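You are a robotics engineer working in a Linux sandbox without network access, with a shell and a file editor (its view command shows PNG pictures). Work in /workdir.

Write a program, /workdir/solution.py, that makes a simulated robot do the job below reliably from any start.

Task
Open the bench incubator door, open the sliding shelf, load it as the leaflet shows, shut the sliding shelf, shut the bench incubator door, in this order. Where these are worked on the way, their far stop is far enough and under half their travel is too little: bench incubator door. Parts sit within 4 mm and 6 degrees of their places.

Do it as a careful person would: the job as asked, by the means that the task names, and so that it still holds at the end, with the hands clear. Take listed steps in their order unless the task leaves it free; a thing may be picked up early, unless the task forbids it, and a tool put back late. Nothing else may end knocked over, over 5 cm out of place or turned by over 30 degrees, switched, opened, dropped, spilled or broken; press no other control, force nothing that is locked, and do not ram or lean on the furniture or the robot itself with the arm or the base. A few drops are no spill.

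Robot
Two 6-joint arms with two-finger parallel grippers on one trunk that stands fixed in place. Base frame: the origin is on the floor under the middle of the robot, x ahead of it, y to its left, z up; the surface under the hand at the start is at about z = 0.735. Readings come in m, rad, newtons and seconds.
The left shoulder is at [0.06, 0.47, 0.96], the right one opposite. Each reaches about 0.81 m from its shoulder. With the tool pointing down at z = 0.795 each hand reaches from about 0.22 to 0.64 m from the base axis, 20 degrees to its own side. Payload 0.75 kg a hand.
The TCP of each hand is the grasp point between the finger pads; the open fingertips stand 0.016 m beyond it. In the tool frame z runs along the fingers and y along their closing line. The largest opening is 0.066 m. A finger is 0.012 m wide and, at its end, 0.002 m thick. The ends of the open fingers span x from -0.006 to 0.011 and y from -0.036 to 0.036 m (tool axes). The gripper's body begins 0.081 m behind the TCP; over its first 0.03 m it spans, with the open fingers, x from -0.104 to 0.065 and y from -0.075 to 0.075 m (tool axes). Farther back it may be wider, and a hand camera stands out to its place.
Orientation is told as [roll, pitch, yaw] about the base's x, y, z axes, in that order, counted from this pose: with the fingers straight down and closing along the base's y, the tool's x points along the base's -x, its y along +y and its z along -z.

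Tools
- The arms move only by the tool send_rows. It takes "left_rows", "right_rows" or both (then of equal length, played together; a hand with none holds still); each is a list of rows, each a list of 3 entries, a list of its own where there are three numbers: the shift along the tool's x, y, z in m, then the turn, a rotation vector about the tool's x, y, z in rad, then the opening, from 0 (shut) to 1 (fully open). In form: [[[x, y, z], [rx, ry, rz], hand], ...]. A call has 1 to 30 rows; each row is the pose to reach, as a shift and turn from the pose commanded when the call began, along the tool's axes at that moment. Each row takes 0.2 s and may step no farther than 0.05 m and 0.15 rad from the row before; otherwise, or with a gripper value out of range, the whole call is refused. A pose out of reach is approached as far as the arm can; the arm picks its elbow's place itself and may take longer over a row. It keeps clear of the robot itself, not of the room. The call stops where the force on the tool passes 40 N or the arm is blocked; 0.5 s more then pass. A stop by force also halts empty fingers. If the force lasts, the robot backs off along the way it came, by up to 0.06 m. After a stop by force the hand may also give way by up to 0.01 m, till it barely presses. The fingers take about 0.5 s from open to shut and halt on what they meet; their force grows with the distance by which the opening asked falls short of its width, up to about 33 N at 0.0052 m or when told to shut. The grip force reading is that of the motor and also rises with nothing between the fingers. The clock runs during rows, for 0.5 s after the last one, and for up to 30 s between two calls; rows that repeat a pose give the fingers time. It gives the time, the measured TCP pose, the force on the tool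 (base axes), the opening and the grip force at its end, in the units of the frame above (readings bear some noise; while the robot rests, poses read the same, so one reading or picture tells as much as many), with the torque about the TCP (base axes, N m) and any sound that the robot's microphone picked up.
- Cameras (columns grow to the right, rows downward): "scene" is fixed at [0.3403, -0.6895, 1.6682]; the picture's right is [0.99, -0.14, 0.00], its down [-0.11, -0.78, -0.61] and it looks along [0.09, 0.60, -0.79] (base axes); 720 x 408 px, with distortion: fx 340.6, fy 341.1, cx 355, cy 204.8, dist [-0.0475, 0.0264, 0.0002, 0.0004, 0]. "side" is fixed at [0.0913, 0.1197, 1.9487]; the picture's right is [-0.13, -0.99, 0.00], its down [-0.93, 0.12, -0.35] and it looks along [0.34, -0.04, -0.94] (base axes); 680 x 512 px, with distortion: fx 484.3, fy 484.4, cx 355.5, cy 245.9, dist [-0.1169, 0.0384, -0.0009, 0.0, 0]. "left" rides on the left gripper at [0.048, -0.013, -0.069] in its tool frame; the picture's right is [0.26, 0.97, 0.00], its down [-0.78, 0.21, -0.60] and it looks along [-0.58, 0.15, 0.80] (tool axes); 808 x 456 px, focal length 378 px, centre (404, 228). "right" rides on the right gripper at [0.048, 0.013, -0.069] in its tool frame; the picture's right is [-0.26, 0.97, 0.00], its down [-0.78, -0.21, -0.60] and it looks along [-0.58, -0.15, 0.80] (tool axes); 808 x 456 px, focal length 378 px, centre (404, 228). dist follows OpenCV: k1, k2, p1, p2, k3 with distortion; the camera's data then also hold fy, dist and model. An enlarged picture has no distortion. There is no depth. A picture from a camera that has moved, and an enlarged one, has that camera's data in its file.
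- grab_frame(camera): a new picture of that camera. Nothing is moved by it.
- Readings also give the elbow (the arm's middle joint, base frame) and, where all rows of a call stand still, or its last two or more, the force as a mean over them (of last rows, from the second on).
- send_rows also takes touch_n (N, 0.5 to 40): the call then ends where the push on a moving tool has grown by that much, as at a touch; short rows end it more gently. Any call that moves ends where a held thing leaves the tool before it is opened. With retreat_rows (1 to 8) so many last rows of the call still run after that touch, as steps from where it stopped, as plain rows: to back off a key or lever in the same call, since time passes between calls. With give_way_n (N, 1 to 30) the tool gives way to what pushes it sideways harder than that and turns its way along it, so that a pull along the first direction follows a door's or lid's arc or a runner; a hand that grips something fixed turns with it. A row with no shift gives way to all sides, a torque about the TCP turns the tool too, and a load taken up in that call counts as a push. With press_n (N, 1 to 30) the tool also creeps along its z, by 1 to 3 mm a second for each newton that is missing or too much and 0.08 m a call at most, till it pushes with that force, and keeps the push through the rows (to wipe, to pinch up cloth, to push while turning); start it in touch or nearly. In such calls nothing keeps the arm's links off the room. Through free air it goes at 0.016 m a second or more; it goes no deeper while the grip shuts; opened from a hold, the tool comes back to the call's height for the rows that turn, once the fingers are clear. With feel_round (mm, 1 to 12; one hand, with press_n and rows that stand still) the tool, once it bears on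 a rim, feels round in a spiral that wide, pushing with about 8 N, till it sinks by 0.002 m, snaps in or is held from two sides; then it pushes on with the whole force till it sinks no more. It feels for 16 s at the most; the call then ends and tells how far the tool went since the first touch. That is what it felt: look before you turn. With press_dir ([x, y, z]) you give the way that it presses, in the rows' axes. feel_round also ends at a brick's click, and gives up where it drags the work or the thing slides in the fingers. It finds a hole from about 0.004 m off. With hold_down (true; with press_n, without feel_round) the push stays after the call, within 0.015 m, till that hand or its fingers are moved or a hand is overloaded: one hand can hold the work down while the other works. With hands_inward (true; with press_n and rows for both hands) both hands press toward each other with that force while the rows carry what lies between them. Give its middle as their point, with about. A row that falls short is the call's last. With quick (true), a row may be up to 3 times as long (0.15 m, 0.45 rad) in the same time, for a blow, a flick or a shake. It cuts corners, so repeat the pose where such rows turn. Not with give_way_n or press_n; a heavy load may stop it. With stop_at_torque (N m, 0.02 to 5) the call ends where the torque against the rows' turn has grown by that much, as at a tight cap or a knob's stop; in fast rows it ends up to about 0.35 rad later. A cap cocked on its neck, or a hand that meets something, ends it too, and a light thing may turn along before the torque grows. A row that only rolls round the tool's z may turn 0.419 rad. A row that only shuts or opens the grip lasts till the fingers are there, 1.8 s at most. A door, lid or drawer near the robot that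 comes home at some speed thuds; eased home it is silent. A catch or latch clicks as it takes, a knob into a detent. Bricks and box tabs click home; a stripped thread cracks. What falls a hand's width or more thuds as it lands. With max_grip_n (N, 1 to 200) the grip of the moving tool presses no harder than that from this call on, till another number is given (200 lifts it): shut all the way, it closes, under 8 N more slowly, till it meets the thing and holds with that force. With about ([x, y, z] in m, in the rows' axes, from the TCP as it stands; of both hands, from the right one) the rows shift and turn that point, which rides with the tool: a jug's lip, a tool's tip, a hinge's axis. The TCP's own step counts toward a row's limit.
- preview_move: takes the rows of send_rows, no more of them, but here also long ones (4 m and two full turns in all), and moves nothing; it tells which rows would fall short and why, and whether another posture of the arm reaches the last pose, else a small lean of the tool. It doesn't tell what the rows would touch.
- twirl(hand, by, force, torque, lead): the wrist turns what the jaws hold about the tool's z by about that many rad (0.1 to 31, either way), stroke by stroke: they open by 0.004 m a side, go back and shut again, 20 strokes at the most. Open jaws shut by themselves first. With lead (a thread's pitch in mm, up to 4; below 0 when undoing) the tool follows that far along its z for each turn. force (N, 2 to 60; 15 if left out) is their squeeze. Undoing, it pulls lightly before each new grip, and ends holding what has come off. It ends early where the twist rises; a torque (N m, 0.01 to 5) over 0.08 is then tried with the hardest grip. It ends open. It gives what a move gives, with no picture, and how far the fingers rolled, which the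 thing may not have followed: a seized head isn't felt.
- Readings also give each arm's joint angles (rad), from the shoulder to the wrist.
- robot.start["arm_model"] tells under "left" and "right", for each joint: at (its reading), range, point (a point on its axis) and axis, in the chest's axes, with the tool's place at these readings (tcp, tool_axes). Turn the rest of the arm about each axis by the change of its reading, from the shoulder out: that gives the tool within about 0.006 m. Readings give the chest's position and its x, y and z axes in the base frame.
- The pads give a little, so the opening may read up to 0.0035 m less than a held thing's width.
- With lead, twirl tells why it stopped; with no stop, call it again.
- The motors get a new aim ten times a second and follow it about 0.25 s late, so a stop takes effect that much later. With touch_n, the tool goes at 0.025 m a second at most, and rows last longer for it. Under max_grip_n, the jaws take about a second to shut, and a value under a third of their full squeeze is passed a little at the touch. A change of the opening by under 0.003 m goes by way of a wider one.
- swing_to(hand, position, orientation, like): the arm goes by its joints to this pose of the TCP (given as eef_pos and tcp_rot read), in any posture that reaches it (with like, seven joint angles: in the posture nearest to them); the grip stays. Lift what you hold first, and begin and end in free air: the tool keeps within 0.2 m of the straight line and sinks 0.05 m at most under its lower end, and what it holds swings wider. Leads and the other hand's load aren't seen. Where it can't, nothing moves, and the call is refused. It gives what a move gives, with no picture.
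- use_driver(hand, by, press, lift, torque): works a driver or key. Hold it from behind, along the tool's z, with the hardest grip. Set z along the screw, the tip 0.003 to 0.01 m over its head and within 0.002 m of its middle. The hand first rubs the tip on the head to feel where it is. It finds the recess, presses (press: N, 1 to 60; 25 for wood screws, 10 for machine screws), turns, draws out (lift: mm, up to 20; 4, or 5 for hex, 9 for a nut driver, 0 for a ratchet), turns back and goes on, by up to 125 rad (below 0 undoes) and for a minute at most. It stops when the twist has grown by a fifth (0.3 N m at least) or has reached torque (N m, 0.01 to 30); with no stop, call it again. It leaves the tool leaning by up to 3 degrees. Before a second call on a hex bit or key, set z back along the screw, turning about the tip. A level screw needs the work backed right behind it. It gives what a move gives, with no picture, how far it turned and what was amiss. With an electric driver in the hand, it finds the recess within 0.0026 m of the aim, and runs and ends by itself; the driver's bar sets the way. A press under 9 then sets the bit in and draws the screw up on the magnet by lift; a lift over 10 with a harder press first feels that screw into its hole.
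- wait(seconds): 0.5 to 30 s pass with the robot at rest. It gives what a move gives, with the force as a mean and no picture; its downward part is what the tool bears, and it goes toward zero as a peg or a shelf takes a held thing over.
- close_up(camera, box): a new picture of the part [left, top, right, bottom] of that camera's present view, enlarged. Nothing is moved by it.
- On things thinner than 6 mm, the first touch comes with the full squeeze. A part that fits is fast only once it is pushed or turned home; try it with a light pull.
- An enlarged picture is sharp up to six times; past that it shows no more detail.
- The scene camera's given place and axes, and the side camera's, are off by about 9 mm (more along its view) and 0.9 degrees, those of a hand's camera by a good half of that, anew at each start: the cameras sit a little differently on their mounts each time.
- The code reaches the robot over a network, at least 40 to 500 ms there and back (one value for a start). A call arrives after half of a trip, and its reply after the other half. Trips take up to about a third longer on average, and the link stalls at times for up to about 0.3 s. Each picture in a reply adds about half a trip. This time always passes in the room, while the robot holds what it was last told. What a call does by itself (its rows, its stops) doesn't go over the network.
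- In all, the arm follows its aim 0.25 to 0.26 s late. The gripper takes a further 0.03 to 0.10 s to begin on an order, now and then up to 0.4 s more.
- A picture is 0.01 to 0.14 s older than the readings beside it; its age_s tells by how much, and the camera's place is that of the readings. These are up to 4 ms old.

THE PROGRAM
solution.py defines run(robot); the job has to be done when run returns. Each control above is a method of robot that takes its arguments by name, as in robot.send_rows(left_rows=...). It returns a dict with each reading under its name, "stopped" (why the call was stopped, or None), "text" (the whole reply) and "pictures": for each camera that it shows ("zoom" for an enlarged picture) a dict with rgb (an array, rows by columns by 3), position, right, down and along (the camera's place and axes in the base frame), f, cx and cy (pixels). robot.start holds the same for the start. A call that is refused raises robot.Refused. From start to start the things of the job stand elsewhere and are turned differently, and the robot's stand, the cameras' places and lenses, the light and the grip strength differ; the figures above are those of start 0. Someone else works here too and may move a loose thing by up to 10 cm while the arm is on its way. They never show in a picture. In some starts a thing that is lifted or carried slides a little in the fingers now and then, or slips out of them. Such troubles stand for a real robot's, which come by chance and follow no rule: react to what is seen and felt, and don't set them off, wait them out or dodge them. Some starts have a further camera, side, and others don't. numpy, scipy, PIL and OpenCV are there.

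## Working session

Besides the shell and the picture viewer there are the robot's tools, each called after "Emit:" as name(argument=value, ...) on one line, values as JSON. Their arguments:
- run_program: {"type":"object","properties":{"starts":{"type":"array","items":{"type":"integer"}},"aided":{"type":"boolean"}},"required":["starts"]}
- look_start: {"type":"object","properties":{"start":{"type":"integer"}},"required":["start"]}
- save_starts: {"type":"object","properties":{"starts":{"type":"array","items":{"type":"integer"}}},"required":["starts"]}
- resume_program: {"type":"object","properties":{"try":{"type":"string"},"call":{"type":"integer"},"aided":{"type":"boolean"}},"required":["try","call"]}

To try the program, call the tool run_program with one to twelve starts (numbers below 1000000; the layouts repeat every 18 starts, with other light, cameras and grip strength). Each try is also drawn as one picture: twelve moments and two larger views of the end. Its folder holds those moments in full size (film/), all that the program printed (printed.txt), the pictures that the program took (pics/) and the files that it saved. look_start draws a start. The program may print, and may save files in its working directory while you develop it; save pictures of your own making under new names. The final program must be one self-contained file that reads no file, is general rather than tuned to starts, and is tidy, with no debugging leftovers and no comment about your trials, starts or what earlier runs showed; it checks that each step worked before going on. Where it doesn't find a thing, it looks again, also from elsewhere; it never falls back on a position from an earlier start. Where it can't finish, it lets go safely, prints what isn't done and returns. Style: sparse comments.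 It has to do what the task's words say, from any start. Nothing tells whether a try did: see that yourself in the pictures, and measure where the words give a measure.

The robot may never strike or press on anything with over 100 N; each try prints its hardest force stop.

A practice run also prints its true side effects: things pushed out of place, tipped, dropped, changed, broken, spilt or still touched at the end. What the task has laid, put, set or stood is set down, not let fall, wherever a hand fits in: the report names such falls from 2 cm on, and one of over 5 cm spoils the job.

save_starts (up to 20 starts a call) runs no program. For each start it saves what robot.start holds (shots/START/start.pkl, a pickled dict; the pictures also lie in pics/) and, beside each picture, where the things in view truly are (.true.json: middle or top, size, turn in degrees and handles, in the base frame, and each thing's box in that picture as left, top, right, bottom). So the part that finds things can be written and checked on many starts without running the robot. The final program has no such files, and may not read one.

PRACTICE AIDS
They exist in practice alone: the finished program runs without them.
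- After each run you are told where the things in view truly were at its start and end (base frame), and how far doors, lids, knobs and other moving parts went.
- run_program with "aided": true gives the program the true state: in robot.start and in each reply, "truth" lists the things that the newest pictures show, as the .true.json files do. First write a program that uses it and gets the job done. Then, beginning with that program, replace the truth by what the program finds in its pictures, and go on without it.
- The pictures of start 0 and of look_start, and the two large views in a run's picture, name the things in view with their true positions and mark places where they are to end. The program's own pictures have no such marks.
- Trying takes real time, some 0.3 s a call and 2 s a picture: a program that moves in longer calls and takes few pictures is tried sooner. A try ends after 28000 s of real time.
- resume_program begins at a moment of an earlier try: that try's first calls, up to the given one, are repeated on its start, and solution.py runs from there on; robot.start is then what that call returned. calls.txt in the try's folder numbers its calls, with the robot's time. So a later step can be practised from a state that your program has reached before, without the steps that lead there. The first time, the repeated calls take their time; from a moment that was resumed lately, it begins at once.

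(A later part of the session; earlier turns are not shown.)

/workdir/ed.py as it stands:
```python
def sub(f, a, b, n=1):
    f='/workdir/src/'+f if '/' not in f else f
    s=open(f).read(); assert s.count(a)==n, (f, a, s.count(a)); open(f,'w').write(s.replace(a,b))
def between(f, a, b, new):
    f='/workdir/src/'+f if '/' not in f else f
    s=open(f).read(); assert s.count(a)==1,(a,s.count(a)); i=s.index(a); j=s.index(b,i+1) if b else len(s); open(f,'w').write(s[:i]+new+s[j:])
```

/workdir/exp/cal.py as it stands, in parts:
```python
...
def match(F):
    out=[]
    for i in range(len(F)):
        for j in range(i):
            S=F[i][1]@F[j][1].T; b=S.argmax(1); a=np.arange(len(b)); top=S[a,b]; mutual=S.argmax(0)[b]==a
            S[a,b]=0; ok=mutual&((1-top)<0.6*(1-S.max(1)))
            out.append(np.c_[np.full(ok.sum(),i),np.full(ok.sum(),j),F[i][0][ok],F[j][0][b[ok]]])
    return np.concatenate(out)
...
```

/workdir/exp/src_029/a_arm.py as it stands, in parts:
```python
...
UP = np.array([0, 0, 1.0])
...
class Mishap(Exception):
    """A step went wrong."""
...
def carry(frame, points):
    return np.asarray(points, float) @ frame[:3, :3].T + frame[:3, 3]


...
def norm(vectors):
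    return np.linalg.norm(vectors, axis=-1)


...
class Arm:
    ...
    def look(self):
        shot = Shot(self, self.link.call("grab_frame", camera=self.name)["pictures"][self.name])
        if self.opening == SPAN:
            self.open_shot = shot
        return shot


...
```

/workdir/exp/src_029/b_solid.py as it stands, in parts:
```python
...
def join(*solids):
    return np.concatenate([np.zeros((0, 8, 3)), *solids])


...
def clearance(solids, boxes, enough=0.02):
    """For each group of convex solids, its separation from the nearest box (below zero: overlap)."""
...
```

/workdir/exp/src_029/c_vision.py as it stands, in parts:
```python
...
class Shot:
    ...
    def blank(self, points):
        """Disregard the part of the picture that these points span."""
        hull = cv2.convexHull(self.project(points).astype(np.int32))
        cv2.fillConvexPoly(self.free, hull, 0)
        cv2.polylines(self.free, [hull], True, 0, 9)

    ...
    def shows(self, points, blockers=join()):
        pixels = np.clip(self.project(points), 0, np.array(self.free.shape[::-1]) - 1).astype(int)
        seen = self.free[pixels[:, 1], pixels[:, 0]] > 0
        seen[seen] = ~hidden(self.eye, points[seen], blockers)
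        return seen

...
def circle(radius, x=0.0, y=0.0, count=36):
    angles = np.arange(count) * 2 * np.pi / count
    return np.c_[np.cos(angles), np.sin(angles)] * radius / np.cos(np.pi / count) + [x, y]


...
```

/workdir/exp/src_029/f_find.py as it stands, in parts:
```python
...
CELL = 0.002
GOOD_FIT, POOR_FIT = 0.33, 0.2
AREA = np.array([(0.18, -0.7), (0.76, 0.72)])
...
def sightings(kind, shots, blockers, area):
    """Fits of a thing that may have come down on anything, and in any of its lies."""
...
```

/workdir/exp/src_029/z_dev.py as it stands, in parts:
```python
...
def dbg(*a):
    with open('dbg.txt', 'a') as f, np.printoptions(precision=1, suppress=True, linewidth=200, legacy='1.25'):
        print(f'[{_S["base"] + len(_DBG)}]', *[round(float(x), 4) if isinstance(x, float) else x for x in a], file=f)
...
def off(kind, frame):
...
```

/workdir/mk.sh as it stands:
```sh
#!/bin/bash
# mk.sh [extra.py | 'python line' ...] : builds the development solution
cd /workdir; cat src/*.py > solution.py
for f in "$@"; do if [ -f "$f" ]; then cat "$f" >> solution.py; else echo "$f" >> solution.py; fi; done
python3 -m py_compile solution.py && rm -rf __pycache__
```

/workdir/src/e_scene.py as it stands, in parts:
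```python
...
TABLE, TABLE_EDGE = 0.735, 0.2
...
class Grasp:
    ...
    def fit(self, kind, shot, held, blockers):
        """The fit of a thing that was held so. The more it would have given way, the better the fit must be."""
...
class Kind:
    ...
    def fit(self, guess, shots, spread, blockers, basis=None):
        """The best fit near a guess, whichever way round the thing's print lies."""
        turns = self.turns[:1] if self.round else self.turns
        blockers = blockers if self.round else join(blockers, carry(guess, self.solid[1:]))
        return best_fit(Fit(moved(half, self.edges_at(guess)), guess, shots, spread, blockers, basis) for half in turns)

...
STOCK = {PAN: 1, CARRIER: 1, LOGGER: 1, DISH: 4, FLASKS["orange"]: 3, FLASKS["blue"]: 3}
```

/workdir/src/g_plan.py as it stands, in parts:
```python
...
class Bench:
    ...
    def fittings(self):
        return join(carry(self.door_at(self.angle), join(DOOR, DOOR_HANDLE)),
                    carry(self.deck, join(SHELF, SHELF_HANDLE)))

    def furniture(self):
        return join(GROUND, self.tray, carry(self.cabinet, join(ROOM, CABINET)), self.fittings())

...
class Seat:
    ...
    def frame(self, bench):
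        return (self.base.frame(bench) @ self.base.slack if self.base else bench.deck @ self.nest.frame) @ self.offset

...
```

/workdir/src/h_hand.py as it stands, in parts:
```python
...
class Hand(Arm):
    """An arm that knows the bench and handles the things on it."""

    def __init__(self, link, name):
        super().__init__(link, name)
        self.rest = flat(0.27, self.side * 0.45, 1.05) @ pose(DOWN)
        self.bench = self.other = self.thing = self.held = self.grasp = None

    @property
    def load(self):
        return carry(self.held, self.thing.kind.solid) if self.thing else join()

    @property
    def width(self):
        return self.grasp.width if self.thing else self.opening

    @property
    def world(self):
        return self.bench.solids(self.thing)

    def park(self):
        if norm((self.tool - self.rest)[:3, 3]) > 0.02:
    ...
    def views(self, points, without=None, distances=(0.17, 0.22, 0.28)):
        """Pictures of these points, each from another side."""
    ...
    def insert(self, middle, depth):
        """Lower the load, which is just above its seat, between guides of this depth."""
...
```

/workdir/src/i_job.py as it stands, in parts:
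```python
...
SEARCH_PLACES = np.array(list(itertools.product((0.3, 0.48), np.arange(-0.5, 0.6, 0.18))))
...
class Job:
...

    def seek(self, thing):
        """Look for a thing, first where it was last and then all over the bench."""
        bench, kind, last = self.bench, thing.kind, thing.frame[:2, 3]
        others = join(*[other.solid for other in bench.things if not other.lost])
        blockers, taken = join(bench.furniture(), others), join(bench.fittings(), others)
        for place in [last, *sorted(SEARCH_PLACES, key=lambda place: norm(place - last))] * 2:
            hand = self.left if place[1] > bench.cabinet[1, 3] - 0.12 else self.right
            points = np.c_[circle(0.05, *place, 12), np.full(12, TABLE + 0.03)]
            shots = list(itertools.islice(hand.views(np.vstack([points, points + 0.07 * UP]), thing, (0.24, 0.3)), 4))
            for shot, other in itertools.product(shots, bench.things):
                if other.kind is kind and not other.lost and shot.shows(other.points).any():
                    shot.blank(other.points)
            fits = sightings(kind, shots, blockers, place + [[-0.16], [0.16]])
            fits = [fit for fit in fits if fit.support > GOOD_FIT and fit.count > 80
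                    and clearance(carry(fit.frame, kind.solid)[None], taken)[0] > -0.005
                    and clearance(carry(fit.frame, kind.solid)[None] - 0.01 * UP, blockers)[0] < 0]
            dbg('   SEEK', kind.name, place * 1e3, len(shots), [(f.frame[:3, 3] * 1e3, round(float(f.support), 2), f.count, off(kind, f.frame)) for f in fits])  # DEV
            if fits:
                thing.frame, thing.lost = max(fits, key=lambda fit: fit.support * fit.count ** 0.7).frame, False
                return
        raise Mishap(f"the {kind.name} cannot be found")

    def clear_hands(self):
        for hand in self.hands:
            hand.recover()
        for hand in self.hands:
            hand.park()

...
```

```bash
cd /workdir && cat > /tmp/a.py <<'E'
import glob,re,numpy as np,collections
R=collections.defaultdict(list)
for f in sorted(glob.glob('runs/02[4-9]_start*/dbg.txt')+glob.glob('runs/03*_start*/dbg.txt')):
    for l in open(f):
        m=re.match(r'\[(\d+)\]\s+SEEK ([a-z ]+) \[',l)
        if m:
            c=[]
            for p,s,n,o in re.findall(r'\(array\(\[(.*?)\]\), ([\d.]+), (\d+), \'(.*?)\'\)',l):
                p=np.array(eval('['+p+']')); d=np.linalg.norm(eval(o[:o.index(']')+1])) if o else 999
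                c.append((float(s)*int(n)**.7,float(s),int(n),round(d),round(p[2])))
            if c: b=max(c); R[m[2],b[3]<8].append(b[1:])
for k,v in sorted(R.items()): print(k,sorted(v))
E
python3 /tmp/a.py; sed -n '/^class Fit/,$p' src/c_vision.py; python3 -c "
exec(open('/workdir/exp/m.py').read())
for k in STOCK: print(k.name,len(k.edges))"
```

```text
('blue flask', True) [(0.73, 734, 2, 759), (0.74, 686, 3, 759), (0.79, 371, 2, 759)]
('carrier', True) [(0.59, 450, 2, 734), (0.71, 419, 2, 735), (0.71, 497, 2, 734), (0.72, 506, 4, 736), (0.74, 466, 2, 735), (0.74, 506, 1, 735), (0.75, 543, 2, 734), (0.78, 532, 3, 733), (0.8, 571, 2, 735)]
('dish', False) [(0.34, 200, 31, 754), (0.34, 263, 8, 743), (0.36, 200, 23, 751), (0.38, 131, 23, 754), (0.38, 174, 19, 750), (0.42, 204, 10, 744), (0.43, 162, 16, 759), (0.47, 100, 27, 755), (0.56, 107, 13, 748), (0.57, 100, 23, 752)]
('dish', True) [(0.33, 359, 2, 754), (0.34, 365, 1, 755), (0.35, 227, 5, 753), (0.35, 356, 1, 755), (0.35, 359, 2, 754), (0.36, 132, 2, 748), (0.36, 314, 2, 754), (0.37, 366, 1, 754), (0.37, 377, 2, 755), (0.39, 173, 4, 750), (0.39, 248, 2, 748), (0.39, 357, 3, 755), (0.4, 368, 2, 755), (0.42, 179, 5, 740), (0.42, 356, 1, 755), (0.42, 356, 2, 754), (0.42, 378, 3, 755), (0.44, 260, 1, 756), (0.49, 327, 6, 741), (0.55, 395, 2, 748), (0.64, 295, 2, 734), (0.68, 396, 1, 735), (0.7, 396, 2, 747), (0.71, 391, 2, 735), (0.71, 392, 3, 748), (0.71, 394, 2, 734), (0.72, 224, 1, 734), (0.76, 395, 1, 734), (0.77, 279, 1, 734), (0.81, 290, 1, 734)]
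('logger', True) [(0.6, 549, 0, 760), (0.63, 494, 3, 760), (0.63, 504, 2, 750), (0.63, 515, 2, 736), (0.66, 659, 2, 736), (0.67, 678, 2, 737), (0.7, 373, 1, 736), (0.7, 397, 1, 755), (0.7, 501, 2, 752), (0.81, 397, 3, 755), (0.83, 397, 0, 755), (0.86, 395, 2, 757)]
('pan', False) [(0.33, 182, 351, 885), (0.37, 163, 475, 888), (0.41, 174, 554, 880), (0.42, 182, 293, 849), (0.52, 81, 291, 760)]
('pan', True) [(0.46, 419, 6, 831), (0.48, 403, 1, 826), (0.65, 309, 2, 735), (0.69, 386, 1, 830), (0.79, 133, 0, 735), (0.84, 432, 1, 735), (0.92, 416, 2, 735)]
class Fit:
    """The pose near a guess at which a model's edges match the pictures.

    spread gives how far off the guess may be (three shifts, three turns) in the axes of basis.
    """

    def __init__(self, edges, guess, shots, spread, blockers=join(), basis=None):
        self.frame, self.basis = guess, guess if basis is None else basis
        self.spread, self.change = np.array(spread, float) + 1e-7, np.zeros(6)
        profiles, effects = trace(moved(guess, edges), shots, self.basis, 36, blockers)
        self.count, self.support = len(effects), 0.0
        if self.count < 12:
            return
        self.shift(self.search(profiles, effects))
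        for widths in ((2.5, 2, 1.5), (1.5, 1.2, 1.2)):
            profiles, effects = trace(moved(self.frame, edges), shots, self.basis, 5, blockers)
            step, prior = np.zeros(6), np.diag(9 / self.spread ** 2)
            for width in widths:
                places, weights = nearest_peaks(profiles, effects @ step, width)
                self.firmness = effects.T * weights @ effects
                self.pull = effects.T * weights @ places
                step = np.linalg.solve(self.firmness + prior, self.pull - prior @ self.change)
            self.pull -= self.firmness @ step
            self.shift(step)
        self.count, mean = len(weights), weights.sum() / (len(weights) + 5)
        sides = np.c_[effects[:, :2], -effects[:, :2]].argmax(1)
        by_side = (np.bincount(sides, weights, 4) + 5 * mean) / (np.bincount(sides, minlength=4) + 5)
        self.support = np.sqrt(mean * min(mean, 2 * by_side.min()))

    def shift(self, step):
        after = self.basis @ twist(step)
        self.frame, self.basis = after @ inverse(self.basis) @ self.frame, after
        self.change += step

    def search(self, profiles, effects):
        random = np.random.default_rng(0)
        some = random.permutation(len(effects))[:350]
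        profiles, effects = profiles[some], effects[some].astype(np.float32)
        crests = (profiles >= ndimage.maximum_filter1d(profiles, 3)) * profiles / (profiles + 30) * (profiles > 8)
        places = np.arange(crests.shape[1])
        best = np.zeros((1, 6))
        for size, width, count in ((1, 2.5, 3000), (0.25, 1.6, 1500), (0.08, 1.0, 800)):
            smooth = np.max([np.roll(crests, k, 1) * np.exp(-(k / width) ** 2 / 2) for k in range(-6, 7)], 0)
            smooth[:, [0, -1]] = 0.15
            trials = best[np.arange(count) % len(best)] + random.uniform(-size, size, (count, 6)) * self.spread
            trials = np.vstack([best, trials]).astype(np.float32)
            index = np.clip(trials @ effects.T + (len(places) / 2), 0, places[-1]).astype(np.int32)
            scores = smooth[np.arange(len(effects)), index].mean(1)
            scores *= 1 - 0.03 * ((trials / self.spread) ** 2).mean(1)
            best = trials[np.argsort(-scores)[:12]]
        return best[0].astype(float)


def best_fit(fits):
    return max(fits, key=lambda fit: fit.support)
pan 222
carrier 144
logger 284
dish 264
orange flask 490
blue flask 490
```

```bash
cd /workdir && cat > /tmp/e.py <<'E'
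import sys; sys.path.insert(0,'/workdir')
from ed import *
between('i_job.py','    def seek(self, thing):','    def clear_hands(self):','''    def sight(self, thing, place):
        """Fits of a thing around a place, the best first. It has to rest on something, and not inside it."""
        bench, kind = self.bench, thing.kind
        others = join(*[other.solid for other in bench.things if not other.lost])
        blockers, taken = join(bench.furniture(), others), join(bench.fittings(), others)
        hand = self.left if place[1] > bench.cabinet[1, 3] - 0.12 else self.right
        points = np.c_[circle(0.05, *place, 12), np.full(12, TABLE + 0.03)]
        shots = list(itertools.islice(hand.views(np.vstack([points, points + 0.07 * UP]), thing, (0.24, 0.3)), 4))
        for shot, other in itertools.product(shots, bench.things):
            if other.kind is kind and not other.lost and shot.shows(other.points).any():
                shot.blank(other.points)
        fits = [fit for fit in sightings(kind, shots, blockers, place + [[-0.16], [0.16]])
                if fit.support > GOOD_FIT and fit.count > 80
                and clearance(carry(fit.frame, kind.solid)[None], taken)[0] > -0.005
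                and clearance(carry(fit.frame, kind.solid)[None] - 0.01 * UP, blockers)[0] < 0]
        dbg('   SEEK', kind.name, place * 1e3, len(shots), [(f.frame[:3, 3] * 1e3, round(float(f.support), 2), f.count, off(kind, f.frame)) for f in fits])  # DEV
        return sorted(fits, key=lambda fit: -fit.evidence)

    def seek(self, thing):
        """Look for a thing where it was last, then all over the bench. A faint sighting gets a second look."""
        last, fits = thing.frame[:2, 3], []
        for _ in range(2):
            for place in [last, *sorted(SEARCH_PLACES, key=lambda place: norm(place - last))]:
                seen = self.sight(thing, place)
                if seen and seen[0].evidence < SURE:
                    seen = self.sight(thing, seen[0].frame[:2, 3])
                fits += seen
                if seen and seen[0].evidence >= SURE:
                    break
            if fits:
                thing.frame, thing.lost = max(fits, key=lambda fit: fit.evidence).frame, False
                return
        raise Mishap(f"the {thing.kind.name} cannot be found")

''')
sub('f_find.py','GOOD_FIT, POOR_FIT = 0.33, 0.2','GOOD_FIT, POOR_FIT, SURE = 0.33, 0.2, 20')
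sub('c_vision.py','''    def shift(self, step):
''','''    @property
    def evidence(self):
        return self.support * self.count ** 0.7

    def shift(self, step):
''')
E
python3 /tmp/e.py; rm runs/03[01]_start206/state_*; ./mk.sh 'LAST_STEP = 6'
```

```text
(no output)
```

Emit:
resume_program(try="029_start206", call=256, aided=true)

```text
start 206: the program ran to its end; ended at 942 s after 151 calls; force stops 0; side effects: bi door is still touched; picture: runs/032_start206/film.png
truly, at the start (base frame, m): bench incubator door middle [0.498, 0.011, 0.871], turned to 0.0 degrees (shut 0.0, open 150.0); sliding shelf middle [0.628, -0.003, 0.824], slid to 0.0 (shut 0.0, open 0.235); orange-capped flask middle [0.324, 0.404, 0.772], turned -87.0 degrees; blue-capped flask middle [0.325, 0.307, 0.772], turned -92.0 degrees; orange-capped flask middle [0.324, 0.235, 0.772], turned -88.0 degrees; blue-capped flask middle [0.438, 0.394, 0.772], turned -92.0 degrees; blue-capped flask middle [0.44, 0.314, 0.772], turned -79.0 degrees; orange-capped flask middle [0.446, 0.225, 0.772], turned -94.0 degrees; dish carrier middle [0.289, -0.263, 0.752], turned -77.0 degrees; small culture dish middle [0.384, 0.036, 0.741], turned -61.0 degrees; small culture dish middle [0.277, -0.493, 0.741], turned -117.0 degrees; small culture dish middle [0.315, -0.049, 0.741], turned 170.0 degrees; small culture dish middle [0.314, -0.125, 0.741], turned 1.0 degrees; wick pan middle [0.481, -0.319, 0.747], turned -162.0 degrees; temperature logger middle [0.47, -0.22, 0.745], turned 161.0 degrees
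truly, at the end (base frame, m): bench incubator door middle [0.326, -0.146, 0.871], turned to 79.9 degrees (shut 0.0, open 150.0); sliding shelf middle [0.428, -0.003, 0.824], slid to 0.2005 (shut 0.0, open 0.235); deck of the sliding shelf top [0.432, 0.0, 0.823], turned -90.0 degrees; orange-capped flask middle [0.324, 0.404, 0.772], turned -87.0 degrees; blue-capped flask middle [0.325, 0.307, 0.772], turned -92.0 degrees; orange-capped flask middle [0.324, 0.235, 0.772], turned -88.0 degrees; blue-capped flask middle [0.438, 0.394, 0.772], turned -92.0 degrees; blue-capped flask middle [0.44, 0.314, 0.772], turned -79.0 degrees; orange-capped flask middle [0.446, 0.225, 0.772], turned -94.0 degrees; dish carrier middle [0.289, -0.263, 0.752], turned -77.0 degrees; small culture dish middle [0.417, 0.501, 0.741], turned 179.0 degrees; small culture dish middle [0.277, -0.493, 0.741], turned -117.0 degrees; small culture dish middle [0.437, 0.55, 0.741], turned -70.0 degrees; small culture dish middle [0.359, 0.504, 0.741], turned -14.0 degrees; wick pan middle [0.491, -0.051, 0.835], turned 90.0 degrees; temperature logger middle [0.47, -0.22, 0.745], turned 161.0 degrees
truly, parts that move: bench incubator door turns from 0 (shut) to 150 (open) degrees: 0 at the start, 0 to 80 on the way, 79.9 at the end; sliding shelf slides from 0 (shut) to 235 (open) mm: 0 at the start, 0 to 201.4 on the way, 200.5 at the end
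```

```bash
cd /workdir; ./lg 032_start206 | grep -v ' fit \|aim\|reach' | cut -c1-230 | head -60
```

```text
[206] resumed /workdir/runs/029_start206/state_206_466.1.pkl 566.7
[210] ==== STEP 5 loading part 1 (pan) t 569.1 cpu 1
[210] MOVE pan right 41 (50, 0, 12, 0.0, 0, 0.0, 0.0) [478.2 -319.9] (([265., -25.]), 1.57)
[215] MISSES? pan 0.0 108 [0. 0. 0.2] [241.9, -285.6, -0.2] -64.3deg tilt0
[219] !!!! RETRY the pan is not where it was
[230] shelf 3 0.5 1741 [0.4 0.1 -0.6] [-0.9 1.3 -0.6] [80.0, 0.2012]
[239] SEEK pan [478.2 -319.9] 4 []
[247] SEEK pan [480. -320.] 4 []
[255] SEEK pan [300. -320.] 4 []
[265] SEEK pan [480. -140.] 4 [(([522.8, -75.6, 760.4]), 0.53, 82, '[286.5, -41.3, 25.4] 8.0deg tilt0')]
[279] SEEK pan [522.8 -75.6] 4 [(([520.6, -62.4, 736.]), 0.42, 92, '[284.3, -28.1, 1.0] 7.8deg tilt0'), (([520.7, 13.5, 736.7]), 0.37, 94, '[284.3, 47.8, 1.7] 7.7deg tilt0'), (([520.8, -20.4, 735.8]), 0.33, 94, '[284.4, 13.9, 0.8]
[290] SEEK pan [480. -500.] 4 []
[301] SEEK pan [300. -140.] 4 [(([235.9, -34.2, 735.2]), 0.79, 154, '[-0.4, 0.1, 0.2] 0.4deg tilt0'), (([179.1, -177.1, 734.8]), 0.35, 114, '[-56.2, -142.0, -0.2] 11.4deg tilt0'), (([180.4, -222.9, 736.1]), 0.55, 92, '[-54.9, -188
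[301] MOVE pan left 75 (50, 0, 17, 0.0, 0, 0.0, 0.2) [235.9 -34.2] (([412., 90.]), 1.57)
[310] gripped pan 0.0517 0.05
[312] load pan 0.73 85 [2.7 0.8 -3.7 -99.1 9.8 2.4] 0.0517 [-1.0, 4.4, -2.5] 0.4deg tilt0
[318] load pan 0.67 83 [-3.3 -0.6 0.5 -5.4 -13.7 -2.7] 0.0503 [0.1, -0.1, -1.3] 0.2deg tilt0
[320] down -0.763
[323] MOVE pan left 0 (2.4, 64, 24, 0.52, 1, 1.6, 0.0) [410.9 89.4] None
[330] gripped pan 0.0025 0.0024
[332] load pan 0.84 55 [0.8 -0.1 -1.1 -62.9 -0.5 11.9] 0.0027 [-0.8, 0.4, 0.2] -0.4deg tilt4
[335] load pan 0.85 55 [0. -0. 0. -4.8 0.5 0.7] 0.0027 [-1.0, 0.1, 0.6] -0.1deg tilt1
[337] load pan 0.85 55 [0. -0. 0. -2.9 -0.1 0.8] 0.0027 [-0.1, -0.0, 0.1] 0.2deg tilt2
[339] load pan 0.83 55 [-0. 0. -0. -2.3 -0.1 -0.1] 0.0027 [-0.6, -0.7, -0.3] 0.3deg tilt1
[341] load pan 0.84 54 [0. -0. 0. -2.7 0.7 0.1] 0.0027 [-1.4, -0.3, 0.6] -0.2deg tilt2
[343] load pan 0.85 51 [0. -0. -0. -1.3 0.4 1.7] 0.0027 [-1.5, 0.1, 0.0] -0.3deg tilt2
[348] load pan 0.87 43 [-0. 0. 0. 12.6 0.4 4.1] 0.0027 [-1.0, -0.1, 0.5] 0.1deg tilt1
[348] highest [-1.6 -0.1 -0.5] 1.6318
[356] shelf 2 0.45 815 [0.5 -0. -0.7] [-1.1 1.3 -0.7] [79.9, 0.2005]
[356] check 0.82 218 [1.5 0.3 -0. 16.6 5. -5.4]
[356] CHECK [-1.0, 0.9, 1.0] -0.2deg tilt0 seat [0.3, -0.3, -0.0] -0.0deg tilt0 err [1.1 1.3 1.] 1.8942 False
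[357] ==== STEP 6 END t 941.9 cpu 64
[357] cpu 63.6705 MB 135
```

```bash
cd /workdir; ./mk.sh && rm -rf exp/src_033 && cp -r src exp/src_033
```

```text
(no output)
```

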